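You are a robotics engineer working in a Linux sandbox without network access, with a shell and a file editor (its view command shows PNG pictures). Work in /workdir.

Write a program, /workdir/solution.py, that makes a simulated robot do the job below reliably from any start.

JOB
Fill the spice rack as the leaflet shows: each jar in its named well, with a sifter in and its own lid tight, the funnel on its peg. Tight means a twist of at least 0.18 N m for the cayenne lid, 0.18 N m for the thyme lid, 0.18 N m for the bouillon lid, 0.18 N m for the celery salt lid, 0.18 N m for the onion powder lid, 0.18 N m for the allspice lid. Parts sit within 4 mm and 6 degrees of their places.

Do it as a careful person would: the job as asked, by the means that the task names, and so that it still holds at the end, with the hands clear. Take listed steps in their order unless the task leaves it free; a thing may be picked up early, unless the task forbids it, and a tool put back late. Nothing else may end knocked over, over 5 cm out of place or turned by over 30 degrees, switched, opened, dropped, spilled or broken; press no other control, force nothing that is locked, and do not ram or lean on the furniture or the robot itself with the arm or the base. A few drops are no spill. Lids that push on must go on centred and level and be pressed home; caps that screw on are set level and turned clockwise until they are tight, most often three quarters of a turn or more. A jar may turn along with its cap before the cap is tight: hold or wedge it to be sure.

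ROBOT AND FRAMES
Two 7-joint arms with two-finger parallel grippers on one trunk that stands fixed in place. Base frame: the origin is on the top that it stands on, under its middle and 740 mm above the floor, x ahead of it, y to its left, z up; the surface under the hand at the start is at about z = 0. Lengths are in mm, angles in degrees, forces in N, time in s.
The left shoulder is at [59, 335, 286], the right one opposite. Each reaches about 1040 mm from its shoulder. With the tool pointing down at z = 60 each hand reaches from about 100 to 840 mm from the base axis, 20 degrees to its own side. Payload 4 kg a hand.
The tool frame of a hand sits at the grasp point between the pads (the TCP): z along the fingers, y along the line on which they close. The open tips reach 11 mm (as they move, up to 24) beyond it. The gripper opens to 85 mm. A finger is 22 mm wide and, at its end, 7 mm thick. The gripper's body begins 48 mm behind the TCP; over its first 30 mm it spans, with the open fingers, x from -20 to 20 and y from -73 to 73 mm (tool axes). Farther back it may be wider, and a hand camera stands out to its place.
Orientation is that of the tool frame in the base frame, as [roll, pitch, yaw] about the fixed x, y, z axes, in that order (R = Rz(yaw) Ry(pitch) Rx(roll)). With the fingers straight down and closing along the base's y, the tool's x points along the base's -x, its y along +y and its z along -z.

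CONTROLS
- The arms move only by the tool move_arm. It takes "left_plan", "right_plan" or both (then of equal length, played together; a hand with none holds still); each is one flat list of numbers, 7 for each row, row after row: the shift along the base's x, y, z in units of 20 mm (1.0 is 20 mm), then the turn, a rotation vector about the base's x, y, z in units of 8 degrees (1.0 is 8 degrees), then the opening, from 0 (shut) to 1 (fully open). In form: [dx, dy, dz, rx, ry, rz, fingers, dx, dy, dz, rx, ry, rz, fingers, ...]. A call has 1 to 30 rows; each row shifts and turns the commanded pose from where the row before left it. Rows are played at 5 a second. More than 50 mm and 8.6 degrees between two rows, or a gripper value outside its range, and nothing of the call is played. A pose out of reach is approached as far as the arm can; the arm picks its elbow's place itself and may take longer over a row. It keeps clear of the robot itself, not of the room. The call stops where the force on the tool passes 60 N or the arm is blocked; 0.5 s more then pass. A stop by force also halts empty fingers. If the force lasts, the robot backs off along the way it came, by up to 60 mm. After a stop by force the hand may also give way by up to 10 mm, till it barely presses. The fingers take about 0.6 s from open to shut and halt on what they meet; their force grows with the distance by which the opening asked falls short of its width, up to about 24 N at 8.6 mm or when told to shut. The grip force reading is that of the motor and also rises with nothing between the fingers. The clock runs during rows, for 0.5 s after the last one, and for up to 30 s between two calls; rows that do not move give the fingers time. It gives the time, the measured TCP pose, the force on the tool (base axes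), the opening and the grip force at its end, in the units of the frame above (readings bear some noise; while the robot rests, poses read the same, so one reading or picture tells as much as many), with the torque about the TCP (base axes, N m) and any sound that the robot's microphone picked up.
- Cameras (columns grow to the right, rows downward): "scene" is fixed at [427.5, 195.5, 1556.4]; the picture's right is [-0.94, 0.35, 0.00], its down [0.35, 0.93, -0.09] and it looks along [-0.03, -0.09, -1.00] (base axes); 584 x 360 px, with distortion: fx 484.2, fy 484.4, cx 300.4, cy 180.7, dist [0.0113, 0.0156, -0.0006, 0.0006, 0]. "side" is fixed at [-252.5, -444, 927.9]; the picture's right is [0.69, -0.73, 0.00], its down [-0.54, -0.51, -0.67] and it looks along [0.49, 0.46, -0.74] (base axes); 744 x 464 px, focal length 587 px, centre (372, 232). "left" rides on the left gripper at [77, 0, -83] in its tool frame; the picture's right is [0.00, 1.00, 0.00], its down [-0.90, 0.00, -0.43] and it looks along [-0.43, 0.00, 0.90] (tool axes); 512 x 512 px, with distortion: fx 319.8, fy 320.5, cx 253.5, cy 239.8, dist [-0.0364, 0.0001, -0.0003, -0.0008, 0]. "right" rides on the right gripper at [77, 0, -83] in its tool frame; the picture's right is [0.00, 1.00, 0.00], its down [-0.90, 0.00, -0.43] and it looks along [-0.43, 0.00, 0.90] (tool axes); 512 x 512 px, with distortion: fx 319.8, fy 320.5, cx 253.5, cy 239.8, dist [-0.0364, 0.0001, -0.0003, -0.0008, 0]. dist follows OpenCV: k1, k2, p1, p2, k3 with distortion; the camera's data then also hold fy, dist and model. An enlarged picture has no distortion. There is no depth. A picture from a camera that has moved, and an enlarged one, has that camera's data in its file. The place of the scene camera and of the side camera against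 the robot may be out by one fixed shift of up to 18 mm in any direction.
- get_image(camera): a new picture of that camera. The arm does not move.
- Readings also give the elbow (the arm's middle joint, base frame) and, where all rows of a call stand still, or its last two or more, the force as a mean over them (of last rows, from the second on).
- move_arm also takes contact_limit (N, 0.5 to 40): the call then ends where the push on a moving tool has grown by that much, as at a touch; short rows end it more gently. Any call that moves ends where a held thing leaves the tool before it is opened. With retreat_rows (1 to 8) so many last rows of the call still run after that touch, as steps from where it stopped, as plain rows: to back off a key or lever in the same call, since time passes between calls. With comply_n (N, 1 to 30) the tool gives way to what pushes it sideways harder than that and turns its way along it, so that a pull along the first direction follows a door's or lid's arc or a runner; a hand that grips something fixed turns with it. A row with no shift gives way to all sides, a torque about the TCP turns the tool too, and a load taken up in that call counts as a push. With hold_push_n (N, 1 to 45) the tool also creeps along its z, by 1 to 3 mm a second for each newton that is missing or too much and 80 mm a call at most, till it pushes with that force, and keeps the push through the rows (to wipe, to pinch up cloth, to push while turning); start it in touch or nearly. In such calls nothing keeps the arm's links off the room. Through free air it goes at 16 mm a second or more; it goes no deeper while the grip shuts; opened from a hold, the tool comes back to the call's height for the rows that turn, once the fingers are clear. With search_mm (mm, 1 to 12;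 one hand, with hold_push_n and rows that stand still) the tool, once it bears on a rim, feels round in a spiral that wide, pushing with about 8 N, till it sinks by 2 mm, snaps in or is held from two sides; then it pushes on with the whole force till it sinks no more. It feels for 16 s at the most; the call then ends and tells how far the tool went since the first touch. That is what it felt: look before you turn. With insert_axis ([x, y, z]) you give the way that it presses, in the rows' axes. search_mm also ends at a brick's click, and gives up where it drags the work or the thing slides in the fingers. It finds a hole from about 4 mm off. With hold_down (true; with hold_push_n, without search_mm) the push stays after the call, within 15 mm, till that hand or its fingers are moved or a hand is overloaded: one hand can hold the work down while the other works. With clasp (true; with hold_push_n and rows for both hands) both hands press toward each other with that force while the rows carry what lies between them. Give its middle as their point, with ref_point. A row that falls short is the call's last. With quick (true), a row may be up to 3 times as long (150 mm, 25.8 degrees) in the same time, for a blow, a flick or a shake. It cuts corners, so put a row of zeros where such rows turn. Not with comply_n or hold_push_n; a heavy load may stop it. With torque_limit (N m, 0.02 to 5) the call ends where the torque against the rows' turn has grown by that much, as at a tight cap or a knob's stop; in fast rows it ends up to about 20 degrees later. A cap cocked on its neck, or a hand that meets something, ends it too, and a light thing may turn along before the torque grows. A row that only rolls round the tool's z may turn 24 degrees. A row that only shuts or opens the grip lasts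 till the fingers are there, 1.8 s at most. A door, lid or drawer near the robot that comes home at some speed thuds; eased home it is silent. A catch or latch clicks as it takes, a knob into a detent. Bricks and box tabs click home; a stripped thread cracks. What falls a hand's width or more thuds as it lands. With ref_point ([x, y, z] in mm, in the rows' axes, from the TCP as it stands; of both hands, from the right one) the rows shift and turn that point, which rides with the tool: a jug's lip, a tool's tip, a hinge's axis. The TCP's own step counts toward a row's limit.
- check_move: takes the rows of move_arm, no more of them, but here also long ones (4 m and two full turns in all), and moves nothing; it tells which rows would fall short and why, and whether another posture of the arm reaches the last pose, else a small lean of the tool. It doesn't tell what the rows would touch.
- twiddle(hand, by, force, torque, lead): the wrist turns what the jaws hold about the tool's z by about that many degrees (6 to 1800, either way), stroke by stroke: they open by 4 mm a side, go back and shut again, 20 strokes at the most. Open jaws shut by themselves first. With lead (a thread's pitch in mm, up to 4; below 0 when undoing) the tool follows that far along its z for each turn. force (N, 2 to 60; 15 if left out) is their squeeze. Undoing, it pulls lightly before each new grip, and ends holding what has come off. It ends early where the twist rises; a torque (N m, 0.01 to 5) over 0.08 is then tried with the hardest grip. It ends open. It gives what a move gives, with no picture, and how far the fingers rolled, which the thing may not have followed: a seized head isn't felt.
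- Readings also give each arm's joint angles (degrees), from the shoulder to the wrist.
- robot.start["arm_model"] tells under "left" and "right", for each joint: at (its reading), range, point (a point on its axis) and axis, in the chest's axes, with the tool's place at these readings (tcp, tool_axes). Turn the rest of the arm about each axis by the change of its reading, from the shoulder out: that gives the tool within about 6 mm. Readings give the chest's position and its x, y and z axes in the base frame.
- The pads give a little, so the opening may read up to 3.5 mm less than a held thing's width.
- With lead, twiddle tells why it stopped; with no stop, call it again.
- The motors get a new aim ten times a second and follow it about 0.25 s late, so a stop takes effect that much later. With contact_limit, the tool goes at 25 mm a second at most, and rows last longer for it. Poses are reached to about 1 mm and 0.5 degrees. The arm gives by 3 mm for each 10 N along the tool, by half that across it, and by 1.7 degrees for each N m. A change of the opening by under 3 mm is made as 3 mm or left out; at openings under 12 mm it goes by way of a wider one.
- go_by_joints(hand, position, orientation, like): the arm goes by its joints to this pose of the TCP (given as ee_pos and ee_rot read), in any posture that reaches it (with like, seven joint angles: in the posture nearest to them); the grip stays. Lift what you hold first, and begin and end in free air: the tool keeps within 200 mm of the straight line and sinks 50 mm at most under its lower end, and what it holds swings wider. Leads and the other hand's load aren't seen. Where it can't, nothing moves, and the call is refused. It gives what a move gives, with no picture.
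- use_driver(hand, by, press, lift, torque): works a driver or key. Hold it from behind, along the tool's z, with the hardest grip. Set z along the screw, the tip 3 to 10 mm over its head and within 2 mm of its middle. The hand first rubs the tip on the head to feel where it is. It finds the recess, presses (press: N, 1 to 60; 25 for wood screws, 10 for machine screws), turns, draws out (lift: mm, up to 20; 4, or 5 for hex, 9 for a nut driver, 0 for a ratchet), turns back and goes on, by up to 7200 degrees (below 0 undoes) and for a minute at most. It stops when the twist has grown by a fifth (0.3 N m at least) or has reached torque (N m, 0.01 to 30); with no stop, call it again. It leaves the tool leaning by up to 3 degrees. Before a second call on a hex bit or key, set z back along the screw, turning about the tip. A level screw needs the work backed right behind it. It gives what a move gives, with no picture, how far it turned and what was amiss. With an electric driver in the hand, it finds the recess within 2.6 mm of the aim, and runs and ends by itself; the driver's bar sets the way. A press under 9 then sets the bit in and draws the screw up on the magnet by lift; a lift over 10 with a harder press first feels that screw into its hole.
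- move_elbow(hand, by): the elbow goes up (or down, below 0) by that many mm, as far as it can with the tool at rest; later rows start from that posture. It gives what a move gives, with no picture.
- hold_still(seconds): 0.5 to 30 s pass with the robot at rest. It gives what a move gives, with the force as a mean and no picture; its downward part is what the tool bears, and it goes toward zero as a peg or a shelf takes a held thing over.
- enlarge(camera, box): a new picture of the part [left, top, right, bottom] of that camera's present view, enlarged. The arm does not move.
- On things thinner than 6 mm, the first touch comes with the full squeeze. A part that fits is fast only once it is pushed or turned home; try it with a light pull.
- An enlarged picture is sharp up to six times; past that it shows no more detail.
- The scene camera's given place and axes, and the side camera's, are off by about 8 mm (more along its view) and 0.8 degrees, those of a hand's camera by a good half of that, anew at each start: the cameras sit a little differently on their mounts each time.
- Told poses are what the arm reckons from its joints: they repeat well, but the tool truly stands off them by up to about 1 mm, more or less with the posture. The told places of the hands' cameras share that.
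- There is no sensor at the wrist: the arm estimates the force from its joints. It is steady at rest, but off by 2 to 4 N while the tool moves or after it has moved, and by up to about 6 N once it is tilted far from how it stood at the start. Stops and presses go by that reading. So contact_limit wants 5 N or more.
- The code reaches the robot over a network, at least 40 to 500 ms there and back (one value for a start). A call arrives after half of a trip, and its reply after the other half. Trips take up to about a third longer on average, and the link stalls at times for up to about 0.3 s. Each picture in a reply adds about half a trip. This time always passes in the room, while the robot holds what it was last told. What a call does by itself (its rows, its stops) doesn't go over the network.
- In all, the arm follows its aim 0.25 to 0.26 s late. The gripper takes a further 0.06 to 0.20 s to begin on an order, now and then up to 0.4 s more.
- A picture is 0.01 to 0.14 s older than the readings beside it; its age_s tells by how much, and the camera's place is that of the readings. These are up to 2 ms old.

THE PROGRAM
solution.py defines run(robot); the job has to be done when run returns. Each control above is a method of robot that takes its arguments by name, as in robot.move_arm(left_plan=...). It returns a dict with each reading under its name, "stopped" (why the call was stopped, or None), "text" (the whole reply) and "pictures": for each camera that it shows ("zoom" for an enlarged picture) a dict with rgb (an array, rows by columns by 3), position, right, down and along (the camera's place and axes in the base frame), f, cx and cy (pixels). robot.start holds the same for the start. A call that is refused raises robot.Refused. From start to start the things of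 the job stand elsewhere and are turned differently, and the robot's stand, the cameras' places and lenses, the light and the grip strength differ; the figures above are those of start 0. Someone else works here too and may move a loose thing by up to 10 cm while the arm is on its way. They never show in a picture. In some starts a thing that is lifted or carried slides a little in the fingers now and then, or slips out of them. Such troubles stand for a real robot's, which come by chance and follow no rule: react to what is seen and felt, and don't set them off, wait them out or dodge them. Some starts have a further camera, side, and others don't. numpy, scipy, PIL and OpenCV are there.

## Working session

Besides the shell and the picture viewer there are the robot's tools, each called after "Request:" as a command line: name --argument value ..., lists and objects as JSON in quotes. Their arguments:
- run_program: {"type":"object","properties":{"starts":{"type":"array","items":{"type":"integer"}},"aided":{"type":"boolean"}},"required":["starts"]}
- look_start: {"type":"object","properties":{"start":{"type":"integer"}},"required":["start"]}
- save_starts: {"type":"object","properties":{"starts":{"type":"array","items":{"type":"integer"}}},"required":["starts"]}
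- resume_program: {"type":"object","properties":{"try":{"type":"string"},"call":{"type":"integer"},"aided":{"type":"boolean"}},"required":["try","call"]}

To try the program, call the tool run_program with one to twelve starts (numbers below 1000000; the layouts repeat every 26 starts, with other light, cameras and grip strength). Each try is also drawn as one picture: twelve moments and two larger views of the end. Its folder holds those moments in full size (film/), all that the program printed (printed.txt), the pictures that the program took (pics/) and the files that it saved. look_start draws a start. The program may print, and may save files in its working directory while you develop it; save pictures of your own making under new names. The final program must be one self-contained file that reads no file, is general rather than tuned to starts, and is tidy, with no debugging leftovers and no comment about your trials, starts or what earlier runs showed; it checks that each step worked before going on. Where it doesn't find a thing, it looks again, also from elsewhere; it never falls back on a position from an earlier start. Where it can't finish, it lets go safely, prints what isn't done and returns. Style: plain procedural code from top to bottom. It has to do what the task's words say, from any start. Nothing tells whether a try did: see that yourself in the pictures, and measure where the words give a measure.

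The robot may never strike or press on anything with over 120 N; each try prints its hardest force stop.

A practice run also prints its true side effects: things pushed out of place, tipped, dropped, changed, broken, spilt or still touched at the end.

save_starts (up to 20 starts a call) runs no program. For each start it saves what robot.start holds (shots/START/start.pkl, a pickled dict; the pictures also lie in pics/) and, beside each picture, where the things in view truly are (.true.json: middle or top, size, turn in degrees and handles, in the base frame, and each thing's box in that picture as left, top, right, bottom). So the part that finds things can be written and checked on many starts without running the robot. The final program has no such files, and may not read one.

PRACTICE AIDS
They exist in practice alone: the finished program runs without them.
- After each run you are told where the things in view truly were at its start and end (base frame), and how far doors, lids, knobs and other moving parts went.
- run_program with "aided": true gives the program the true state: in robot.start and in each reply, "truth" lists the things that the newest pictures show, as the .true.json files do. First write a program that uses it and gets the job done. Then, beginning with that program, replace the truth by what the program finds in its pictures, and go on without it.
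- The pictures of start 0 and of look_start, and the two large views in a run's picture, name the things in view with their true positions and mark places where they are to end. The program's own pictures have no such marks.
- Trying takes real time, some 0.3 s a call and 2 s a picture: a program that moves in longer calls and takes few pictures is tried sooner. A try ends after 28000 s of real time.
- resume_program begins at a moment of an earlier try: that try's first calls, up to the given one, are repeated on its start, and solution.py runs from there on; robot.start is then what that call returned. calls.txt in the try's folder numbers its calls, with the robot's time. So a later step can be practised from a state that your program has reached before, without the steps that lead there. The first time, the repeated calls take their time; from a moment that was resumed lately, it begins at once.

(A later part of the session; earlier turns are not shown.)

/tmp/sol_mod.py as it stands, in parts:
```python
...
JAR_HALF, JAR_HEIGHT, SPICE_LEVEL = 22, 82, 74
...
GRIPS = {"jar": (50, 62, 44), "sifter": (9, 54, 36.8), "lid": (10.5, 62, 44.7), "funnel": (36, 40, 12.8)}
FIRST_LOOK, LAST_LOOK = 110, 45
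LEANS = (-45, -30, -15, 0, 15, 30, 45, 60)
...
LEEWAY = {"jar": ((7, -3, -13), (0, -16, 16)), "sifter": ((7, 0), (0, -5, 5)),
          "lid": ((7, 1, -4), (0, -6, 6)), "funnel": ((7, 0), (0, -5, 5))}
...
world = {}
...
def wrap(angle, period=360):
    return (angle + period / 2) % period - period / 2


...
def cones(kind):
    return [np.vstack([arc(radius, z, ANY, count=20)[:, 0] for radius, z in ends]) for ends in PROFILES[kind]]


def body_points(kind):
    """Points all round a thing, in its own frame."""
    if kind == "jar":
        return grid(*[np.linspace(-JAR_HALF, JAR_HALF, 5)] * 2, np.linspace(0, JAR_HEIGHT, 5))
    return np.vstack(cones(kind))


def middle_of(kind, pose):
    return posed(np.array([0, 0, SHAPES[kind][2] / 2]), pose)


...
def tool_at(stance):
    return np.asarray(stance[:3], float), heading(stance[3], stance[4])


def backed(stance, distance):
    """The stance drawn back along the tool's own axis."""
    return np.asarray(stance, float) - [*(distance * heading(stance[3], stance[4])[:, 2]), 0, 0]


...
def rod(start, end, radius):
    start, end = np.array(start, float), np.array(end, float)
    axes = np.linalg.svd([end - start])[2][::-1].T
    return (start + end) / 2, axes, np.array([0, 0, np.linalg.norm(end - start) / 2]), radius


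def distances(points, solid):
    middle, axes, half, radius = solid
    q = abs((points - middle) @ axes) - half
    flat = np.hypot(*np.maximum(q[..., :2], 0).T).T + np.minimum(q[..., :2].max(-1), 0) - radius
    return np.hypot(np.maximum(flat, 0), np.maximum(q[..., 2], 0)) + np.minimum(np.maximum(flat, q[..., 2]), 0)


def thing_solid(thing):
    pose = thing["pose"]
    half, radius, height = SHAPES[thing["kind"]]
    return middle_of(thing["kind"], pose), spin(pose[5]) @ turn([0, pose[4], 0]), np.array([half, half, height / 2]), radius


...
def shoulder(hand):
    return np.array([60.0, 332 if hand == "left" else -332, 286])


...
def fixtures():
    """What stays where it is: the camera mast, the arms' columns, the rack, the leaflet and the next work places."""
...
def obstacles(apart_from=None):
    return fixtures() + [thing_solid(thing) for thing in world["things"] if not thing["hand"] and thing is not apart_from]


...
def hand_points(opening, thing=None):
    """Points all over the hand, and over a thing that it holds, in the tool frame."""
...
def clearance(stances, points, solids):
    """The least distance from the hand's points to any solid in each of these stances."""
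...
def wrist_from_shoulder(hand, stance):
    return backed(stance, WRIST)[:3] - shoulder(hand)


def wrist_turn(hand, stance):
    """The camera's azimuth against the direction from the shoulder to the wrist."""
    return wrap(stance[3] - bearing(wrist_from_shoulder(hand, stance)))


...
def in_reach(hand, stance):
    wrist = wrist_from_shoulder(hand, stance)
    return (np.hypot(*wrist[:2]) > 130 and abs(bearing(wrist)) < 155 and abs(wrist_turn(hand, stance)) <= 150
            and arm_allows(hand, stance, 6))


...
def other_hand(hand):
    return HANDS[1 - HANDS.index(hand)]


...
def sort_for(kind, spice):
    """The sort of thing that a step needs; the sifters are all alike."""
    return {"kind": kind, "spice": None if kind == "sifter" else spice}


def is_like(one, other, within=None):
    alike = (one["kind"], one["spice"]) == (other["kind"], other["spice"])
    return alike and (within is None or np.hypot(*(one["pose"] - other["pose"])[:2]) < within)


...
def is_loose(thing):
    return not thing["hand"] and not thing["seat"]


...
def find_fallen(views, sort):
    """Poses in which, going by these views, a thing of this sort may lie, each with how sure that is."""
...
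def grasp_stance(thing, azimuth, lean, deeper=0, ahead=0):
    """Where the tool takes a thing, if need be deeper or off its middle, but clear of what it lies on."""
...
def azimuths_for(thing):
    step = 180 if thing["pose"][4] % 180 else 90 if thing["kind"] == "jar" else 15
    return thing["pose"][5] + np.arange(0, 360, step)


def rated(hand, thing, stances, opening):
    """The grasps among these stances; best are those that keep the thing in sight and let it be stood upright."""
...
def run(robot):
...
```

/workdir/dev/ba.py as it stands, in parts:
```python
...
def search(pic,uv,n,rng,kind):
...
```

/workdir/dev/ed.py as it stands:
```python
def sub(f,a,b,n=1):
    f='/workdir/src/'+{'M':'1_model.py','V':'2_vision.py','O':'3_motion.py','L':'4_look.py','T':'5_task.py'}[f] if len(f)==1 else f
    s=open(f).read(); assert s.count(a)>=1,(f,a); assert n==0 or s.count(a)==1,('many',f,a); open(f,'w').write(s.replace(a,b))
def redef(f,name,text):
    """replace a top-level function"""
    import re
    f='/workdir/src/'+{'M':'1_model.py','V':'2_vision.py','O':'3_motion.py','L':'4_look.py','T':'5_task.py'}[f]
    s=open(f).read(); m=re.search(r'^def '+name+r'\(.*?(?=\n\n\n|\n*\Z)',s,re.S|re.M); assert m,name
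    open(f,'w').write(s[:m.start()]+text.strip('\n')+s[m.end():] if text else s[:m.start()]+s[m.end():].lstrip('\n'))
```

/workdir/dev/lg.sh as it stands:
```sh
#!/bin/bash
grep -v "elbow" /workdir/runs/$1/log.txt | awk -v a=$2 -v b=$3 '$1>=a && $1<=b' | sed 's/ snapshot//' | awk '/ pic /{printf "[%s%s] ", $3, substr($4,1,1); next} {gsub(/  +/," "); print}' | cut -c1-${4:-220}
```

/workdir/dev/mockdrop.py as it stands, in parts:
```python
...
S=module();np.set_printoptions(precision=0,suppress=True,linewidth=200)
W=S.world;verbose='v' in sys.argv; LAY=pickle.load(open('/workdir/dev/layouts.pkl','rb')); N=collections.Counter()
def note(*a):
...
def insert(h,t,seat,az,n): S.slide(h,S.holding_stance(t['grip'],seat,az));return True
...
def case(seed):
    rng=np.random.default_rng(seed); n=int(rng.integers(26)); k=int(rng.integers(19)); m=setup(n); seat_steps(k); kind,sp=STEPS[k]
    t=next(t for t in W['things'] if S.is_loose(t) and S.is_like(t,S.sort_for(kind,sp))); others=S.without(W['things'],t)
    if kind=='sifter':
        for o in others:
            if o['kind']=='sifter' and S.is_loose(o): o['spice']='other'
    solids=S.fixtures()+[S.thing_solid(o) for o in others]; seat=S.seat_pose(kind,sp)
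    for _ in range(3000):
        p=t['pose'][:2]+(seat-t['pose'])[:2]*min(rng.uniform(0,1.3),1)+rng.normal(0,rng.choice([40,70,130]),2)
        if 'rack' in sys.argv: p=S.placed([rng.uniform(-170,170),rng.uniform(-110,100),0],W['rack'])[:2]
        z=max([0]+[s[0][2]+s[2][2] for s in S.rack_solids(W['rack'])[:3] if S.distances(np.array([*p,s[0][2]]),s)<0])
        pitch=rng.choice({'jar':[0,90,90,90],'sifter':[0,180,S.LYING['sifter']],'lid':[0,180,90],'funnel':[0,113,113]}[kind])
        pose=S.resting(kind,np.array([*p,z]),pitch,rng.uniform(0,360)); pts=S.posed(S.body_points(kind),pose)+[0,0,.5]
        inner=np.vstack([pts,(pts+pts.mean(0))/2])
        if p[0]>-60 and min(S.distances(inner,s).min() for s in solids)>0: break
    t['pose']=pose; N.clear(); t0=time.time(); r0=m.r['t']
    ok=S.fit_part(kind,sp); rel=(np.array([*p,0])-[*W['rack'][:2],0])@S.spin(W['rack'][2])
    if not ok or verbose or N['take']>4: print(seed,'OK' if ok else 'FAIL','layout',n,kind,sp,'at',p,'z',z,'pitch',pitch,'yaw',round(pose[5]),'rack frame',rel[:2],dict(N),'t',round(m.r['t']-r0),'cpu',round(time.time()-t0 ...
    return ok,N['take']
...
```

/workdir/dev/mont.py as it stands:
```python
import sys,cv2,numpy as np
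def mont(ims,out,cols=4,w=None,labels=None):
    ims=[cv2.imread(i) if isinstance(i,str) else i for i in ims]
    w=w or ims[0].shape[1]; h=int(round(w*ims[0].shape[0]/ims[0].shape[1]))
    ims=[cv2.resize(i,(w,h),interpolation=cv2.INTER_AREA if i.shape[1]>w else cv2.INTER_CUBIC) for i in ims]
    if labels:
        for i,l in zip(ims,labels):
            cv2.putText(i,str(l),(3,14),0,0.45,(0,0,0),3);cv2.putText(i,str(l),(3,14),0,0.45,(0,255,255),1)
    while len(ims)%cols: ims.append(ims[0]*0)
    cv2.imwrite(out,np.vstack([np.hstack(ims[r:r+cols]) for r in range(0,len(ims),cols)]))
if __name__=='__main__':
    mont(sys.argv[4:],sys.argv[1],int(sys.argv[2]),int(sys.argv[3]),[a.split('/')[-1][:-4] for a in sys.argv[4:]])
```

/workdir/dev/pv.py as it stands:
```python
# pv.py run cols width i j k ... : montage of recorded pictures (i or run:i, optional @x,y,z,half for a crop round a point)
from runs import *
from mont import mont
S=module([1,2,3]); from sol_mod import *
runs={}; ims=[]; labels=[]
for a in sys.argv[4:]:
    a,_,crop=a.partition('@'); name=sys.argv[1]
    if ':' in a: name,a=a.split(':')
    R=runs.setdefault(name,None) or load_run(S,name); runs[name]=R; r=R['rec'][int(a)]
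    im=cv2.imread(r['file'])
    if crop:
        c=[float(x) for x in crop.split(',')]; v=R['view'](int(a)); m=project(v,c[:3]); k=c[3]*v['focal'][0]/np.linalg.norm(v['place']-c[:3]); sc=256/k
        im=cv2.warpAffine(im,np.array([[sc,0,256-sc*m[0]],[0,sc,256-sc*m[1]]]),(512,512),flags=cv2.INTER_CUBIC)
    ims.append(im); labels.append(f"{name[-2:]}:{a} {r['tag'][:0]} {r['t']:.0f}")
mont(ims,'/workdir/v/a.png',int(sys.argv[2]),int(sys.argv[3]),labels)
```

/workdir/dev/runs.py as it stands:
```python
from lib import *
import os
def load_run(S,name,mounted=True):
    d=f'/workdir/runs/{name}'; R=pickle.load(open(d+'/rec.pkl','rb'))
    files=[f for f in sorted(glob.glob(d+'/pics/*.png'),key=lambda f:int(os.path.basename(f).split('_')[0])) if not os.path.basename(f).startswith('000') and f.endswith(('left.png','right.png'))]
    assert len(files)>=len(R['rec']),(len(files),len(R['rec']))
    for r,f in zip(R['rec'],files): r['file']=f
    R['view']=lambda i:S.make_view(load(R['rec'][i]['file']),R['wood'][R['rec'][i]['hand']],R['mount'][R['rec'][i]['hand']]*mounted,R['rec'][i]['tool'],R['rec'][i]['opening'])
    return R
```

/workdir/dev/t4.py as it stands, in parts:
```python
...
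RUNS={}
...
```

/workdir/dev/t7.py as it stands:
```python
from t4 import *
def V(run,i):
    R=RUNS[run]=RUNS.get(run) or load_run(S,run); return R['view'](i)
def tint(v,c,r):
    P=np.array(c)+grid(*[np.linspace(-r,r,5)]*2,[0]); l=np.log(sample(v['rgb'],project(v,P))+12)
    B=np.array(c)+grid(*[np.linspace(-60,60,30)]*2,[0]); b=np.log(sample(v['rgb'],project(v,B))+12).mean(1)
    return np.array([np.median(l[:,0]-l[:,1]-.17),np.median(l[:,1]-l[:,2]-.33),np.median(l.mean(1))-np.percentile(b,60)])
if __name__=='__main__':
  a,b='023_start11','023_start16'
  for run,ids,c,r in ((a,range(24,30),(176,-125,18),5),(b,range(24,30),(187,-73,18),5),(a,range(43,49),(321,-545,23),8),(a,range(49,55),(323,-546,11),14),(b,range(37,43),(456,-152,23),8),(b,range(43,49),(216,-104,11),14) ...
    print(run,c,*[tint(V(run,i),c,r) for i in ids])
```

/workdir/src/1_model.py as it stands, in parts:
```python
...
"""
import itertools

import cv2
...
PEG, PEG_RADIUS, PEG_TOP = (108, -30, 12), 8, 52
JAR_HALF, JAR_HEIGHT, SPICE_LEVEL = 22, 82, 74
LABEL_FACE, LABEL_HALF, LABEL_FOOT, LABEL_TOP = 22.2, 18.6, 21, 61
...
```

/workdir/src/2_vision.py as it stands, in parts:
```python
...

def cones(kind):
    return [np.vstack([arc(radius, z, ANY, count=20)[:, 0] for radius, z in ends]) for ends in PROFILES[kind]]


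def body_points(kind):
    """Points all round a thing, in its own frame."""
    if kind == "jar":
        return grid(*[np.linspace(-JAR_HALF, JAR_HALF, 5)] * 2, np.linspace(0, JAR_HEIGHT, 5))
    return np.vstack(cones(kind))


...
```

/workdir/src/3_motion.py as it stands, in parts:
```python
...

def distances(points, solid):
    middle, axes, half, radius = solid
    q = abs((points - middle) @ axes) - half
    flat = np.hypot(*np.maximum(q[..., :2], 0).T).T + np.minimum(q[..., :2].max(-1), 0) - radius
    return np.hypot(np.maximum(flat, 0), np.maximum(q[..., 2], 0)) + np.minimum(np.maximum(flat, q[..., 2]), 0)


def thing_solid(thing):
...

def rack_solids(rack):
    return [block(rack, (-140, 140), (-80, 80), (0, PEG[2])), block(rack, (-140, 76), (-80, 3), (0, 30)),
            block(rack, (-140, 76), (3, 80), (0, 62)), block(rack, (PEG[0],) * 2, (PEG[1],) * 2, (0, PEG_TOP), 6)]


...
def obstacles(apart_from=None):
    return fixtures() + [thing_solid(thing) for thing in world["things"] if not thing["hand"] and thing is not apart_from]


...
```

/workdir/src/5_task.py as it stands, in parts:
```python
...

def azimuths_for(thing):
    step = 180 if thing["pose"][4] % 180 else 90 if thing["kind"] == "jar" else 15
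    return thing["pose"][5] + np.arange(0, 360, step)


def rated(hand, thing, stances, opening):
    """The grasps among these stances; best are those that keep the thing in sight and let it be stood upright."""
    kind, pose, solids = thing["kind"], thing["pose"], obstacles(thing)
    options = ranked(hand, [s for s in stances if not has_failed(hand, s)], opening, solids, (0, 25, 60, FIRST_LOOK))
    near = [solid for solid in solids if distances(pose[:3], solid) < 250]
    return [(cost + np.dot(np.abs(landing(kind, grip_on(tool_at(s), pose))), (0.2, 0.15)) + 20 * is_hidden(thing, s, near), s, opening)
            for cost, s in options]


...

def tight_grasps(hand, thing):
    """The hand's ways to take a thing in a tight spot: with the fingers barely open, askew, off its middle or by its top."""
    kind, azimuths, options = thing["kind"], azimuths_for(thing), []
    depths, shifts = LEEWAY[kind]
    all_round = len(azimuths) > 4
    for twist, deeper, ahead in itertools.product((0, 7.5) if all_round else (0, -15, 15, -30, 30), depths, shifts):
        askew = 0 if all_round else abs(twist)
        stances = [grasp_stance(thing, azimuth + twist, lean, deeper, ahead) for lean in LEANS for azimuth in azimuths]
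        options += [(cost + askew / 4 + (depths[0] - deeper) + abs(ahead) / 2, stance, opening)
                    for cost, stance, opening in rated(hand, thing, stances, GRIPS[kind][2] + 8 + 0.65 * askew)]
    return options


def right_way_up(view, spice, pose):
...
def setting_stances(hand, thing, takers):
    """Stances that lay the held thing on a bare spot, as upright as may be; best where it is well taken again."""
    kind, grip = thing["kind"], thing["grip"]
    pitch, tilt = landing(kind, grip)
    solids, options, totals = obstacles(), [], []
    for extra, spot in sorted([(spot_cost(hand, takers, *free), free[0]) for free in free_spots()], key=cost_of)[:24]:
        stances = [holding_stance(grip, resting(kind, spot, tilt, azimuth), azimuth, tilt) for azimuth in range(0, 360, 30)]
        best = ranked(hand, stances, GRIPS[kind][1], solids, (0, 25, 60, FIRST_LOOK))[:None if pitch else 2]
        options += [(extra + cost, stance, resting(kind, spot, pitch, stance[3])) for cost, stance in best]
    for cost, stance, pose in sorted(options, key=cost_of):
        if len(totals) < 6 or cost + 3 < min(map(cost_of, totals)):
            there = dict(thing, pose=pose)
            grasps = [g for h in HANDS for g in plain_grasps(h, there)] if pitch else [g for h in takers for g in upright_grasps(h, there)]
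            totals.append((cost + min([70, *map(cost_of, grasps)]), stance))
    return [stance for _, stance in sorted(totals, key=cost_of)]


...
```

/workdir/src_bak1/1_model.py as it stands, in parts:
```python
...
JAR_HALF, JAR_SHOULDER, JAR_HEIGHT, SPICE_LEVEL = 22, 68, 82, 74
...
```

```bash
cd /workdir/dev; cat > /tmp/e4.py <<'EOF'
import sys; sys.path.insert(0,'/workdir/dev')
from ed import *
sub('M','import itertools\n','import functools\nimport itertools\n')
sub('V','def cones(kind):','@functools.cache\ndef cones(kind):')
sub('V','def body_points(kind):','@functools.cache\ndef body_points(kind):')
sub('M','JAR_HALF, JAR_HEIGHT, SPICE_LEVEL = 22, 82, 74','JAR_HALF, JAR_HEIGHT, JAR_SHOULDER, NECK_RADIUS, SPICE_LEVEL = 22, 82, 70, 18, 74')
sub('O','''def rack_solids(rack):''','''def fine_solids(thing):
    """A thing as one solid, or a jar as its body and its neck."""
    middle, axes, half, _ = whole = thing_solid(thing)
    if thing["kind"] != "jar":
        return [whole]
    cut = np.array([0, 0, (JAR_HEIGHT - JAR_SHOULDER) / 2])
    return [(middle - axes @ cut, axes, half - cut, 0), (middle, axes, half * [0, 0, 1], NECK_RADIUS)]


def rack_solids(rack):''')
sub('O','''    return fixtures() + [thing_solid(thing) for thing in world["things"] if not thing["hand"] and thing is not apart_from]''',
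'''    return fixtures() + [solid for thing in world["things"] if not thing["hand"] and thing is not apart_from
                         for solid in fine_solids(thing)]''')
EOF
python3 /tmp/e4.py
cat > diag.py <<'EOF'
# diag.py seed...: what limits the tight grasps
import sys; seeds=[int(a) for a in sys.argv[1:] if a.isdigit()]
import mockdrop as M, numpy as np, itertools
S=M.S;W=M.W
def fit_part(kind,sp):
    t=next(t for t in W['things'] if S.is_loose(t) and S.is_like(t,S.sort_for(kind,sp))); sol=S.obstacles(t); out=[]
    dp,sh=S.LEEWAY[kind]; az=S.azimuths_for(t); ar=len(az)>4
    for tw,d,a,l in itertools.product((0,7.5) if ar else (0,-15,15,-30,30),dp,sh,S.LEANS):
        op=S.GRIPS[kind][2]+8+.65*abs(tw)*(not ar); P=S.hand_points(op); st=[S.grasp_stance(t,z+tw,l,d,a) for z in az]
        c=np.min([S.clearance([S.backed(s,r) for s in st],P,sol) for r in (0,25)],0)
        out+=[(x,s,op,d,a) for x,s in zip(c,st)]
    out.sort(key=lambda o:-o[0])
    for x,s,op,d,a in out[:4]:
        P=S.hand_points(op); pos,ax=S.tool_at(s); D=np.array([S.distances(P@ax.T+pos,q) for q in sol]); i,j=np.unravel_index(D.argmin(),D.shape)
        print('   room %.1f'%x,'az-rack',round(S.wrap(s[3]-W['rack'][2])),'lean',s[4],'d',d,'a',a,'solid',i,sol[i][2],sol[i][3],'pt',P[j],'reach',[S.in_reach(h,s) for h in S.HANDS])
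    return False
S.fit_part=fit_part
for s in seeds: M.case(s)
EOF
python3 diag.py 61 78 90 118 119
```

```text
   room 0.1 az-rack 158 lean 0.0 d 7 a -5 solid 20 [22. 22. 35.] 0 pt [-11. -27.  12.] reach [np.True_, np.True_]
   room 0.1 az-rack 158 lean 0.0 d 0 a -5 solid 20 [22. 22. 35.] 0 pt [-11. -27.  12.] reach [np.True_, np.True_]
   room 0.1 az-rack -22 lean 0.0 d 7 a 5 solid 20 [22. 22. 35.] 0 pt [11. 27. 12.] reach [np.True_, np.True_]
   room 0.1 az-rack -22 lean 0.0 d 0 a 5 solid 20 [22. 22. 35.] 0 pt [11. 27. 12.] reach [np.True_, np.True_]
61 FAIL layout 10 sifter thyme at [488.  52.] z 62.0 pitch 90 yaw 241 rack frame [10. 76.] {} t 0 cpu 2
   room 1.5 az-rack -88 lean -15.0 d 7 a 0 solid 23 [22. 22. 35.] 0 pt [11. 36.  3.] reach [np.True_, np.True_]
   room 1.5 az-rack 92 lean 15.0 d 7 a 0 solid 23 [22. 22. 35.] 0 pt [-11. -36.   3.] reach [np.True_, np.True_]
   room 1.0 az-rack -88 lean -15.0 d 0 a -5 solid 18 [22. 22. 35.] 0 pt [-11. -29.  22.] reach [np.True_, np.True_]
   room 1.0 az-rack 92 lean 15.0 d 0 a 5 solid 18 [22. 22. 35.] 0 pt [11. 29. 22.] reach [np.True_, np.True_]
78 FAIL layout 19 sifter thyme at [398. 146.] z 62.0 pitch 180 yaw 205 rack frame [-66.   9.] {} t 0 cpu 5
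   room -1.6 az-rack -82 lean 0.0 d 0 a 0 solid 19 [ 0.  0. 41.] 18 pt [ 62.   0. -83.] reach [np.True_, np.False_]
   room -1.6 az-rack -82 lean 0.0 d 0 a -5 solid 19 [ 0.  0. 41.] 18 pt [ 62.   0. -83.] reach [np.True_, np.False_]
   room -1.6 az-rack -82 lean 0.0 d 0 a 5 solid 19 [ 0.  0. 41.] 18 pt [ 62.   0. -83.] reach [np.True_, np.False_]
   room -3.7 az-rack -67 lean 0.0 d 0 a 0 solid 10 [215 155  20] 0 pt [-11. -34.  20.] reach [np.True_, np.False_]
90 FAIL layout 17 sifter thyme at [497. 126.] z 0 pitch 90 yaw 47 rack frame [-36. 107.] {} t 0 cpu 2
   room 0.7 az-rack -76 lean 15.0 d -4 a 6 solid 10 [215 155  20] 0 pt [-55. -20. -82.] reach [np.True_, np.False_]
   room 0.6 az-rack -84 lean 15.0 d -4 a 6 solid 10 [215 155  20] 0 pt [-55. -20. -82.] reach [np.False_, False]
   room -0.7 az-rack -69 lean 15.0 d -4 a 6 solid 8 [108.  38.  31.] 0 pt [11. 26. 21.] reach [np.True_, np.False_]
   room -1.2 az-rack -106 lean 15.0 d -4 a 6 solid 8 [108.  38.  31.] 0 pt [ 15. -57. -19.] reach [np.False_, False]
118 FAIL layout 10 lid cayenne at [498. 183.] z 0 pitch 180 yaw 172 rack frame [-118.  103.] {} t 0 cpu 10
   room 2.4 az-rack 124 lean 60.0 d 0 a -5 solid 6 [140.  80.   6.] 0 pt [-11.  20.  23.] reach [False, False]
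   room 1.7 az-rack 124 lean 45.0 d 0 a -5 solid 7 [108.  42.  15.] 0 pt [ 11. -27.  23.] reach [False, False]
   room 1.7 az-rack -56 lean -45.0 d 0 a 5 solid 7 [108.  42.  15.] 0 pt [-11.  27.  23.] reach [False, False]
   room 0.1 az-rack 124 lean 60.0 d 0 a 0 solid 7 [108.  42.  15.] 0 pt [  0. -34.  15.] reach [False, False]
119 FAIL layout 11 funnel None at [ 374. -246.] z 12.0 pitch 113 yaw 9 rack frame [100. -48.] {} t 0 cpu 3
```

```bash
cd /workdir/dev; cat > /tmp/e5.py <<'EOF'
import sys; sys.path.insert(0,'/workdir/dev')
from ed import *
redef('T','ranked','''
def ranked(hand, stances, opening, solids, rises, least=2):
    """The stances that the hand can come down to along its own axis with the least room, each with a cost, best first."""
    points, parked = hand_points(opening), shoulder(other_hand(hand))
    solids = solids + [rod(parked, parked + [0, 0, 480], 90)]
    rooms = [20] * len(stances)
    for rise in rises:
        kept = [(s, room) for s, room in zip(stances, rooms) if room > least and in_reach(hand, backed(s, rise))]
        if not kept:
            return []
        stances, rooms = zip(*kept)
        rooms = np.minimum(rooms, clearance([backed(s, rise) for s in stances], points, solids))
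    spans = [np.linalg.norm(wrist_from_shoulder(hand, backed(s, rises[-1]))) for s in stances]
    options = [(40 / max(room, 2) + 10 * max(2 - room, 0) + abs(wrist_turn(hand, s)) / 60 + abs(s[4]) / 10
                + max(span - 670, 290 - span, 0) / 10, s) for s, room, span in zip(stances, rooms, spans) if room > least]
    return sorted(options, key=cost_of)
''')
redef('T','azimuths_for','''
def azimuths_for(thing):
    """The azimuths at which the fingers close squarely on a thing."""
    if thing["pose"][4] % 180:
        return thing["pose"][5] + np.arange(0, 360, 180)
    if thing["kind"] == "jar":
        return thing["pose"][5] + np.arange(0, 360, 90)
    return world["rack"][2] + np.arange(0, 360, 15)
''')
sub('T','def rated(hand, thing, stances, opening):','def rated(hand, thing, stances, opening, least=2):')
sub('T','opening, solids, (0, 25, 60, FIRST_LOOK))\n    near','opening, solids, (0, 25, 60, FIRST_LOOK), least)\n    near')
redef('T','tight_grasps','''
def tight_grasps(hand, thing):
    """The hand's ways to take a thing in a tight spot: with the fingers barely open, askew, off its middle or by its top."""
    kind, azimuths, options = thing["kind"], azimuths_for(thing), []
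    depths, shifts = LEEWAY[kind]
    twists = (0, -15, 15, -30, 30) if len(azimuths) <= 4 else (0,)
    leans = np.union1d(LEANS, (-22, -8, 8, 22))
    for twist, deeper, ahead in itertools.product(twists, depths, shifts):
        stances = [grasp_stance(thing, azimuth + twist, lean, deeper, ahead) for lean in leans for azimuth in azimuths]
        grasps = rated(hand, thing, stances, GRIPS[kind][2] + 8 + 0.65 * abs(twist), -2)
        options += [(cost + abs(twist) / 4 + depths[0] - deeper + abs(ahead) / 2, *rest) for cost, *rest in grasps]
    return options
''')
EOF
python3 /tmp/e5.py
(time python3 mockdrop.py 300 60 rack > /tmp/m0.txt 2>&1) 2>&1 | grep real & (time python3 mockdrop.py 360 60 rack > /tmp/m1.txt 2>&1) 2>&1 | grep real; wait; cat /tmp/m0.txt /tmp/m1.txt | cut -c1-200
```

```text
real	4m13.547s
Still running in the background as job /tmp/bash_jobs.1000/56c7cdad22da (pid 4531).
```

```bash
sleep 20; cat /tmp/m0.txt /tmp/m1.txt | cut -c1-200
```

```text
417 FAIL layout 4 funnel None at [370. 155.] z 0 pitch 113 yaw 286 rack frame [-139.   96.] {'stuck': 3} t 0 cpu 8
ok 59 of 60 mean takes 2.03
```

```bash
cd /workdir/dev; sed -i "s/if not ok or verbose or N\['take'\]>4:/if not ok or verbose or N['take']>4 or time.time()-t0>25:/" mockdrop.py; timeout 500 python3 mockdrop.py 300 60 rack 2>&1 | cut -c1-200; cat /tmp/m0.txt | cut -c1-200
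```

```text
312 OK layout 0 sifter onion powder at [498.  16.] z 0 pitch 180 yaw 219 rack frame [ -85. -108.] {'take': 4, 'relay': 3} t 94 cpu 270
ok 60 of 60 mean takes 2.28
```

```bash
cd /workdir/dev; cat > /tmp/prof.py <<'EOF'
import sys; sys.path.insert(0,'/workdir/dev'); sys.argv=['x','rack','v']
import mockdrop as M, cProfile, pstats
cProfile.run('M.case(312)','/tmp/p.out'); pstats.Stats('/tmp/p.out').sort_stats('cumtime').print_stats(14)
EOF
python3 /tmp/prof.py | cut -c1-190 | tail -36
```

```text
   3.6 take sifter onion powder right [498.  16.  26. 170.   0.] 54 [498.  16.  15.   0. 180. 219.]
   29.7 relay right sifter None [498.  16.  15.   0. 180. 219.] -> [ 346. -123.   15.    0.  180.   30.] None
   29.7 take sifter onion powder right [ 353. -120.   27.  380.  -30.] 54 [ 346. -123.   15.    0.  180.   30.]
   48.0 relay right sifter None [ 346. -123.   15.    0.  180.   30.] -> [ 252. -237.   18.    0.   90.  -60.] None
   48.0 take sifter onion powder right [ 261. -251.   32.  -60.  -30.] 54 [ 252. -237.   18.    0.   90.  -60.]
   69.7 relay right sifter None [ 252. -237.   18.    0.   90.  -60.] -> [ 256. -273.    0.    0.    0.  -60.] None
   69.7 take sifter onion powder left [ 256. -273.   32.  290.    0.] 54 [ 256. -273.    0.    0.    0.  -60.]
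312 OK layout 0 sifter onion powder at [498.  16.] z 0 pitch 180 yaw 219 rack frame [ -85. -108.] {'take': 4, 'relay': 3} t 94 cpu 258
Thu Dec 31 04:43:14 2026    /tmp/p.out

         45076025 function calls (45075649 primitive calls) in 257.942 seconds

   Ordered by: cumulative time
   List reduced from 396 to 14 due to restriction <14>

   ncalls  tottime  percall  cumtime  percall filename:lineno(function)
        1    0.000    0.000  257.942  257.942 {built-in method builtins.exec}
        1    0.000    0.000  257.941  257.941 <string>:1(<module>)
        1    0.000    0.000  257.941  257.941 /workdir/dev/mockdrop.py:50(case)
        1    0.000    0.000  257.922  257.922 /tmp/sol_mod.py:1887(fit_part)
        3    0.000    0.000  255.247   85.082 /workdir/dev/mockdrop.py:29(set_down)
        3    0.000    0.000  255.246   85.082 /tmp/sol_mod.py:1667(set_down)
        3    0.055    0.018  254.229   84.743 /tmp/sol_mod.py:1650(setting_stances)
      496    0.279    0.001  253.513    0.511 /tmp/sol_mod.py:1484(plain_grasps)
      496    0.382    0.001  243.283    0.490 /tmp/sol_mod.py:1475(rated)
      577    1.050    0.002  215.687    0.374 /tmp/sol_mod.py:1436(ranked)
     2392   12.051    0.005  165.502    0.069 /tmp/sol_mod.py:860(clearance)
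  1061408   97.126    0.000  159.322    0.000 /tmp/sol_mod.py:777(distances)
  2372950   68.308    0.000   68.308    0.000 {method 'reduce' of 'numpy.ufunc' objects}
  1066205    0.723    0.000   62.078    0.000 {method 'max' of 'numpy.ndarray' objects}
```

```bash
cd /workdir/dev; cat > /tmp/e6.py <<'EOF'
import sys; sys.path.insert(0,'/workdir/dev')
from ed import *
redef('O','distances','''
def distances(points, solid):
    middle, axes, half, radius = solid
    x, y, z = np.moveaxis(abs((points - middle) @ axes) - half, -1, 0)
    flat = outside(x, y) - radius
    return outside(flat, z)
''')
sub('O','def distances(points, solid):','''def outside(a, b):
    """The signed distance from a corner, given those from its two sides."""
    return np.sqrt(np.maximum(a, 0) ** 2 + np.maximum(b, 0) ** 2) + np.minimum(np.maximum(a, b), 0)


def distances(points, solid):''')
sub('O','''    flat = outside(x, y) - radius
    return outside(flat, z)''','''    return outside(outside(x, y) - radius, z)''')
sub('T','''[:None if pitch else 2]''','''[:None if pitch % 180 else 2]''')
sub('T','''    solids, options, totals = obstacles(), [], []
''','''    solids, options, totals = obstacles(), [], []
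    least = 38 if pitch == 180 else 5
''')
sub('T','cost + 3 < min(map(cost_of, totals))','cost + least < min(map(cost_of, totals))')
EOF
python3 /tmp/e6.py; python3 /tmp/prof.py | cut -c1-190 | head -9; python3 diag.py 417 rack
```

```text
   3.6 take sifter onion powder right [498.  16.  26. 170.   0.] 54 [498.  16.  15.   0. 180. 219.]
   29.7 relay right sifter None [498.  16.  15.   0. 180. 219.] -> [ 346. -123.   15.    0.  180.   30.] None
   29.7 take sifter onion powder right [ 353. -120.   27.  380.  -30.] 54 [ 346. -123.   15.    0.  180.   30.]
   48.0 relay right sifter None [ 346. -123.   15.    0.  180.   30.] -> [ 252. -237.   18.    0.   90.  -60.] None
   48.0 take sifter onion powder right [ 261. -251.   32.  -60.  -30.] 54 [ 252. -237.   18.    0.   90.  -60.]
   69.7 relay right sifter None [ 252. -237.   18.    0.   90.  -60.] -> [ 256. -273.    0.    0.    0.  -60.] None
   69.7 take sifter onion powder left [ 256. -273.   32.  290.    0.] 54 [ 256. -273.    0.    0.    0.  -60.]
312 OK layout 0 sifter onion powder at [498.  16.] z 0 pitch 180 yaw 219 rack frame [ -85. -108.] {'take': 4, 'relay': 3} t 94 cpu 11
Thu Dec 31 04:43:48 2026    /tmp/p.out
   room -2.6 az-rack -15 lean 60.0 d 0 a -5 solid 8 [108.  38.  31.] 0 pt [11. 27. 23.] reach [np.True_, np.False_]
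   room -3.6 az-rack 0 lean 60.0 d 0 a -5 solid 8 [108.  38.  31.] 0 pt [11. 29. 16.] reach [np.True_, np.False_]
   room -5.1 az-rack -15 lean 45.0 d 0 a -5 solid 8 [108.  38.  31.] 0 pt [11. 27. 23.] reach [np.True_, np.False_]
   room -5.1 az-rack 165 lean -45.0 d 0 a 5 solid 8 [108.  38.  31.] 0 pt [-11. -27.  23.] reach [np.True_, False]
417 FAIL layout 4 funnel None at [370. 155.] z 0 pitch 113 yaw 286 rack frame [-139.   96.] {} t 0 cpu 1
```

```bash
cd /workdir/dev; cat > t10.py <<'EOF'
from t7 import *
import time
S.note=lambda *a: print('     ',*[f'{x:.2f}' if isinstance(x,float) else x for x in a]) if 'v' in sys.argv else None
def ff(run,ids,kind,spice,drop=None):
    ids=list(ids); V(run,ids[0]); R=RUNS[run]; r=R['rec'][ids[0]]
    world.update(things=[dict(t) for t in r['things'] if not(drop is not None and t['kind']==kind and t['spice']==spice and np.hypot(*(t['pose'][:2]-drop))<60)],rack=r['rack'],leaflet=R['leaflet'],misses=[])
    t=time.time(); m=sorted(find_fallen([V(run,i) for i in ids],{'kind':kind,'spice':spice}),key=lambda m:-m[1])
    print(run,ids[0],len(ids),kind,spice,'->',*[f'{middle_of(kind,p).round()} {p[4:]} {s:.2f} |' for p,s in m[:3]],f'{time.time()-t:.1f}s',flush=True)
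if __name__=='__main__':
 if 'old' in sys.argv:
  a,b,c,d='023_start11','023_start16','023_start10','023_start27'
  ff(a,range(24,27),'sifter',None,(176,-125)); ff(b,range(24,27),'sifter',None,(187,-73))
  ff(a,range(43,46),'lid','cayenne',(321,-545)); ff(b,range(37,40),'lid','thyme',(456,-152)); ff(b,range(43,46),'lid','thyme',(216,-104))
  ff(a,range(76,79),'jar','cayenne',(486,-368)); ff(c,range(55,58),'jar','thyme');ff(c,range(55,60),'jar','thyme')
  ff(a,range(82,85),'funnel',None,(146,-22)); ff(b,range(69,72),'funnel',None,(312,-178)); ff(d,range(50,53),'funnel',None,(234,19))
  ff('020_start0',range(59,62),'sifter',None); ff('020_start0',range(90,93),'sifter',None); ff('020_start0',range(90,95),'sifter',None)
  ff('022_start0',range(65,68),'lid','allspice'); ff('022_start28',range(63,66),'sifter',None);ff('022_start28',range(63,68),'sifter',None)
 else:
  import re
  for run in [a for a in sys.argv[1:] if 'start' in a]:
    L=open(f'/workdir/runs/{run}/log.txt').read().splitlines()
    for i,l in enumerate(L):
        if ' slipped ' in l:
            m=re.search(r'lose (\w+) (.*?) \[',L[i+1]); kind,sp=m[1],None if m[2]=='None' else m[2]; ids=[]
            for q in L[i+2:]:
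                if ' take ' in q or 'FAILED' in q: break
                if ' pic ' in q: ids.append(int(q.split()[2]))
            if len(ids)>=3:
                ff(run,ids[:3],kind,sp)
                if len(ids)>=5: ff(run,ids[:5],kind,sp)
            else: print(run,ids,kind,'found standing')
EOF
python3 t10.py old
```

```text
023_start11 24 3 sifter None -> [ 173. -124.   18.] [ 90. 300.] 0.84 | [ 483. -182.   87.] [45.  0.] 0.46 | [ -72. -146.   18.] [90.  3.] 0.38 | 1.8s
023_start16 24 3 sifter None -> [184. -75.  18.] [ 90. 300.] 0.70 | [-78. -60.   8.] [0. 6.] 0.46 | [ -79. -339.    8.] [ 0. -3.] 0.43 | 1.4s
023_start11 43 3 lid cayenne -> [ 321. -544.   22.] [90. 60.] 0.99 | 0.4s
023_start16 37 3 lid thyme -> [ 457. -152.   22.] [90. 90.] 0.99 | 0.3s
023_start16 43 3 lid thyme -> [ 218. -106.   10.] [ 0. -9.] 0.88 | 0.3s
023_start11 76 3 jar cayenne -> [ 510. -495.   22.] [ 90. 255.] 1.02 | 0.5s
023_start10 55 3 jar thyme -> [118.  84.  22.] [90. 42.] 0.88 | 0.4s
023_start10 55 5 jar thyme -> [119.  85.  22.] [90. 39.] 0.95 | 0.7s
023_start11 82 3 funnel None -> [152.  15.  15.] [113. 258.] 0.76 | [477.   3.  72.] [113. 129.] 0.52 | [-89. -93.  25.] [ 0. -9.] 0.40 | 2.5s
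023_start16 69 3 funnel None -> [ 318. -197.   15.] [113. 117.] 0.63 | [ -91. -235.   15.] [113. 177.] 0.53 | [ 139. -109.   25.] [ 0. -6.] 0.44 | 2.1s
023_start27 50 3 funnel None -> [ 31. -69.  15.] [113.  33.] 0.42 | 0.6s
020_start0 59 3 sifter None -> [160.  79.   8.] [180.   6.] 0.89 | [450.  81. 102.] [0. 3.] 0.50 | [-76. 323.  18.] [ 90. 105.] 0.42 | 3.7s
020_start0 90 3 sifter None -> [154.  78.   8.] [180.   0.] 0.90 | [432.  83.  97.] [ 0. -9.] 0.73 | [428.  12. 108.] [ 90. 180.] 0.42 | 4.5s
020_start0 90 5 sifter None -> [154.  78.   8.] [180.  -9.] 0.91 | [434.  81.  97.] [ 0. -9.] 0.77 | [423.   7.  97.] [180.  -9.] 0.48 | 5.1s
022_start0 65 3 lid allspice -> [ 360. -218.   10.] [0. 0.] 0.94 | 0.4s
022_start28 63 3 sifter None -> [167. 187.   8.] [0. 0.] 0.78 | [ 23. 195.   8.] [ 0. -6.] 0.64 | [535. -61.  18.] [ 90. 177.] 0.47 | 1.1s
022_start28 63 5 sifter None -> [169. 187.   8.] [ 0. -6.] 0.82 | [ 23. 195.   8.] [ 0. -6.] 0.64 | 1.2s
```

```bash
cd /workdir/dev; python3 t10.py 025_start20 025_start4 025_start28 025_start9 > /tmp/a.txt 2>&1 & python3 t10.py 025_start13 025_start15 025_start18 025_start22 > /tmp/b.txt 2>&1; wait; cat /tmp/a.txt /tmp/b.txt | sed 's/  */ /g; s/\. / /g; s/\.\]/]/g; s/025_start/s/' | cut -c1-170
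```

```text
s20 62 3 sifter None -> [384 82 64] [ 0 -9] 0.86 | 1.3s
s20 [71] sifter found standing
s20 [92] lid found standing
s20 [116] lid found standing
s20 133 3 funnel None -> [ 49 -131 15] [113 39] 0.53 | [ 189 -559 15] [113 51] 0.38 | [ 184 -599 15] [113 303] 0.35 | 0.9s
s4 [56] sifter found standing
s4 83 3 lid allspice -> [247 -87 42] [ 0 -3] 0.75 | 1.3s
s4 83 5 lid allspice -> [247 -87 36] [ 0 -9] 0.78 | 2.0s
s4 121 3 lid cayenne -> 0.3s
s4 163 3 funnel None -> [-146 50 15] [113 195] 0.52 | [117 88 15] [113 108] 0.52 | [-146 286 15] [113 156] 0.48 | 2.6s
s4 163 5 funnel None -> [117 88 15] [113 108] 0.55 | [-146 50 15] [113 195] 0.52 | [-146 286 15] [113 156] 0.48 | 5.0s
s28 [74] sifter found standing
s28 83 3 sifter None -> [257 111 8] [180 3] 0.89 | [ -81 -253 8] [ 0 -3] 0.50 | [-73 58 18] [90 15] 0.44 | 3.0s
s28 [99] lid found standing
s28 106 3 lid celery salt -> [364 -62 18] [ 0 -6] 0.91 | 1.3s
s28 [127, 128] lid found standing
s28 [144] lid found standing
s9 46 3 jar onion powder -> [330 441 22] [90 30] 0.86 | 0.8s
s9 [71] sifter found standing
s9 [78] sifter found standing
s9 88 3 sifter None -> [209 480 8] [180 -9] 0.93 | [-79 369 8] [ 0 -3] 0.51 | [-190 309 8] [180 0] 0.47 | 4.1s
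s9 [100] sifter found standing
s9 [107] sifter found standing
s9 [122] lid found standing
s9 [138, 139] lid found standing
s13 20 3 jar bouillon -> [ 348 -385 84] [ 90 285] 0.95 | 2.8s
s13 [36] jar found standing
s13 [60] sifter found standing
s13 [71] sifter found standing
s13 94 3 sifter None -> [ 436 -249 14] [180 -6] 0.59 | [ 438 -442 97] [0 0] 0.43 | [ -66 -261 8] [180 0] 0.19 | 2.5s
s13 [107] lid found standing
s13 [116] lid found standing
s13 135 3 funnel None -> [ 362 -183 15] [113 141] 0.62 | [ 450 -420 104] [113 201] 0.40 | [ 453 -395 152] [113 204] 0.39 | 4.0s
s13 135 5 funnel None -> [ 370 -191 25] [ 0 -6] 0.56 | [ 438 -442 114] [ 0 -9] 0.44 | [ 440 -255 22] [113 219] 0.27 | 6.5s
s15 24 3 jar bouillon -> [387 140 52] [ 90 105] 0.88 | 4.0s
s15 37 3 jar allspice -> [248 52 22] [90 87] 0.95 | 0.9s
s15 48 3 jar onion powder -> [204 567 22] [90 75] 0.89 | 0.8s
s15 122 3 jar celery salt -> [146 181 22] [ 90 213] 0.97 | 0.9s
s15 [135, 136] sifter found standing
s15 143 3 lid allspice -> [ 424 -131 22] [90 45] 0.73 | 0.6s
s18 53 3 sifter None -> [412 95 64] [ 0 -9] 0.89 | [360 193 97] [180 0] 0.60 | [361 252 105] [ 45 156] 0.49 | 4.0s
s18 [92] lid found standing
s18 [103] funnel found standing
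s22 [34] jar found standing
s22 [69, 70] jar found standing
s22 91 3 sifter None -> [ -81 -200 8] [180 0] 0.41 | [-78 99 8] [0 3] 0.40 | [316 77 107] [ 90 177] 0.39 | 2.2s
s22 91 5 sifter None -> [258 6 18] [ 90 216] 0.50 | [ -81 -200 8] [180 0] 0.41 | [-78 99 8] [0 3] 0.40 | 4.1s
s22 [109] sifter found standing
s22 [210] funnel found standing
```

```bash
cd /workdir/dev; python3 pv.py 025_start20 5 300 133 134 135 025_start4:121 025_start4:123 025_start4:163 025_start4:164 025_start4:165 025_start4:166 025_start4:167 025_start13:135 025_start13:136 025_start13:137 025_start13:138 025_start13:139 025_start22:91 025_start22:92 025_start22:93 025_start22:94 025_start22:95; for a in "20 133" "4 121" "4 163" "13 135" "22 91"; do set -- $a; echo "== $1 $2"; ./lg.sh 025_start$1 0 9999 170 | grep -A9 "\[$2[lr]\]" | grep -v "^--"; done
```

```text
== 20 133
[133r] [134r] [135r]  1535.5 candidate funnel [ 39.4 -143.4 0. ] [ 49.4 -131.4 14.9] [113. 39.] 3 0.53
 1535.5 candidate funnel [ 200.6 -543.4 0. ] [ 188.6 -559.4 14.9] [113. 51.] 2 0.46
 1535.5 candidate funnel [ 90.5 -456.8 0. ] [ 80.5 -476.8 14.9] [113. 267.] 2 0.54
 1535.5 candidate funnel [ 177.5 -571.1 0. ] [ 183.5 -599.1 14.9] [113. 303.] 2 0.43
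 1535.5 candidate funnel [ 97.1 -530.1 0. ] [ 87.1 -502.1 25. ] [0. 6.] 2 0.47
[136r]  1543.7 candidate funnel [ 39.4 -143.4 0. ] [ 53.4 -133.4 14.9] [113. 33.] 4 0.77
 1543.7 candidate funnel [ 335.9 -250. 0. ] [ 343.9 -232. 14.9] [113. 24.] 2 0.53
 1543.7 candidate funnel [ 375.3 -371.4 0. ] [ 385.3 -399.4 25. ] [ 0. -9.] 2 0.53
 1543.7 candidate funnel [ 211.4 -536.8 0. ] [ 231.4 -552.8 25. ] [ 0. -9.] 2 0.47
 1543.7 candidate funnel [ 331.2 -418. 0. ] [ 353.2 -438. 14.9] [113. 312.] 2 0.50
== 4 121
[121l] [122l] [123l]  1203.6 candidate lid [283.3 89.1 62. ] [309.3 117.1 84. ] [ 90. 168.] 2 0.56
[124l]  1211.9 candidate lid [ 313.8 -234.7 0. ] [ 311.8 -234.7 22. ] [90. 33.] 2 1.00
 1211.9 candidate lid [362.4 209.7 0. ] [342.4 181.7 22. ] [ 90. 144.] 2 0.70
 1211.9 candidate lid [287.2 109.1 62. ] [309.2 115.1 84. ] [ 90. 168.] 2 0.64
 1211.9 take lid cayenne right [ 318.1 -230.6 35. 33. -30. ] [ 303. -240.4 22. 0. 90. 33. ]
[125r]  1235.4 locate lid cayenne [ 303. -240.4 22. 0. 90. 33. ] [0. 0. 0.] 0.97
 1235.4 hollow 1.00
 1235.4 grasp failed moved lid [46.3 28.9 96.7 -0.1 -0.1] 62.3
 1237.5 take lid cayenne right [ 311.8 -234.7 37.1 33. 0. ] [ 320.6 -229. 22. 0. -90. 33. ]
[126r]  1242.1 locate lid cayenne [ 320.6 -229. 22. 0. -90. 33. ] [0. 0. 0.] 1.00
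== 4 163
[163r] [164r] [165r]  1500.8 candidate funnel [123.4 71.8 0. ] [117.4 87.8 14.9] [113. 108.] 3 0.52
 1500.8 candidate funnel [248.6 -79.2 12. ] [246.6 -67.2 37. ] [0. 0.] 2 0.42
 1500.8 candidate funnel [-119.1 -114. 0. ] [-137.1 -142. 25. ] [0. 3.] 2 0.51
 1500.8 candidate funnel [244.1 -19.2 101.6] [224.1 -13.2 116.5] [113. 237.] 2 0.31
 1500.8 candidate funnel [-118.5 -194. 0. ] [-140.5 -180. 25. ] [0. 3.] 2 0.51
 1500.8 candidate funnel [-122.2 290. 0. ] [-146.2 286. 14.9] [113. 156.] 2 0.56
 1500.8 candidate funnel [-117.6 210. 0. ] [-145.6 232. 14.9] [113. 159.] 2 0.55
 1500.8 candidate funnel [-120.3 34. 0. ] [-146.3 50. 14.9] [113. 195.] 3 0.52
 1500.8 candidate funnel [-120.7 86. 0. ] [-140.7 86. 25. ] [ 0. -6.] 2 0.54
[166r]  1511.0 candidate funnel [123.4 71.8 0. ] [117.4 87.8 14.9] [113. 108.] 4 0.56
== 13 135
[135r] [136r] [137r]  1483.8 candidate funnel [ 592.5 -200.9 0. ] [ 596.5 -196.9 14.9] [113. 180.] 2 0.44
 1483.8 candidate funnel [ 12.8 -379.5 0. ] [ 32.8 -375.5 14.9] [113. -6.] 2 0.49
 1483.8 candidate funnel [648. -92.1 0. ] [ 662. -102.1 25. ] [0. 6.] 2 0.52
 1483.8 candidate funnel [ 459.8 -247.6 12. ] [ 441.8 -231.6 26.9] [113. 111.] 2 0.30
[138r]  1492.7 candidate funnel [ 12.8 -379.5 0. ] [ 32.8 -375.5 14.9] [113. -6.] 2 0.49
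 1492.7 candidate funnel [648. -92.1 0. ] [ 662. -102.1 25. ] [0. 6.] 2 0.52
 1492.7 candidate funnel [ 459.8 -247.6 12. ] [ 437.8 -253.6 26.9] [113. 219.] 3 0.30
 1492.7 candidate funnel [ 615.8 -191. 0. ] [ 635.8 -191. 25. ] [ 0. -9.] 3 0.37
[139r]  1500.6 candidate funnel [ 12.8 -379.5 0. ] [ 32.8 -375.5 14.9] [113. -6.] 2 0.49
 1500.6 candidate funnel [ 463.8 -247.2 12. ] [ 439.8 -253.2 26.9] [113. 216.] 5 0.27
== 22 91
[91r] [92r] [93r]  667.2 candidate sifter [310.2 69. 93.9] [316.2 77. 112.2] [ 90. 180.] 3 0.37
 667.2 candidate sifter [262.1 6. 0. ] [244.1 6. 7.5] [180. -9.] 3 0.35
 667.2 candidate sifter [-164.2 25.5 0. ] [-172.2 29.5 18.3] [90. 0.] 2 0.49
 667.2 candidate sifter [ -68.6 -175.6 0. ] [ -80.6 -199.6 7.5] [180. 0.] 2 0.49
 667.2 candidate sifter [-68.1 90.8 0. ] [-78.1 98.8 7.5] [0. 3.] 2 0.48
[94r]  676.8 candidate sifter [262.1 6. 0. ] [256.1 6. 18.3] [90. 15.] 4 0.47
 676.8 candidate sifter [309.7 72.9 93.9] [313.7 78.9 112.2] [ 90. 186.] 4 0.41
 676.8 candidate sifter [484.1 96.3 0. ] [494.1 90.3 18.3] [90. 18.] 2 0.37
 676.8 candidate sifter [-164.2 25.5 0. ] [-172.2 29.5 18.3] [90. 0.] 2 0.49
 676.8 candidate sifter [ -68.6 -175.6 0. ] [ -80.6 -199.6 7.5] [180. 0.] 2 0.49
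```

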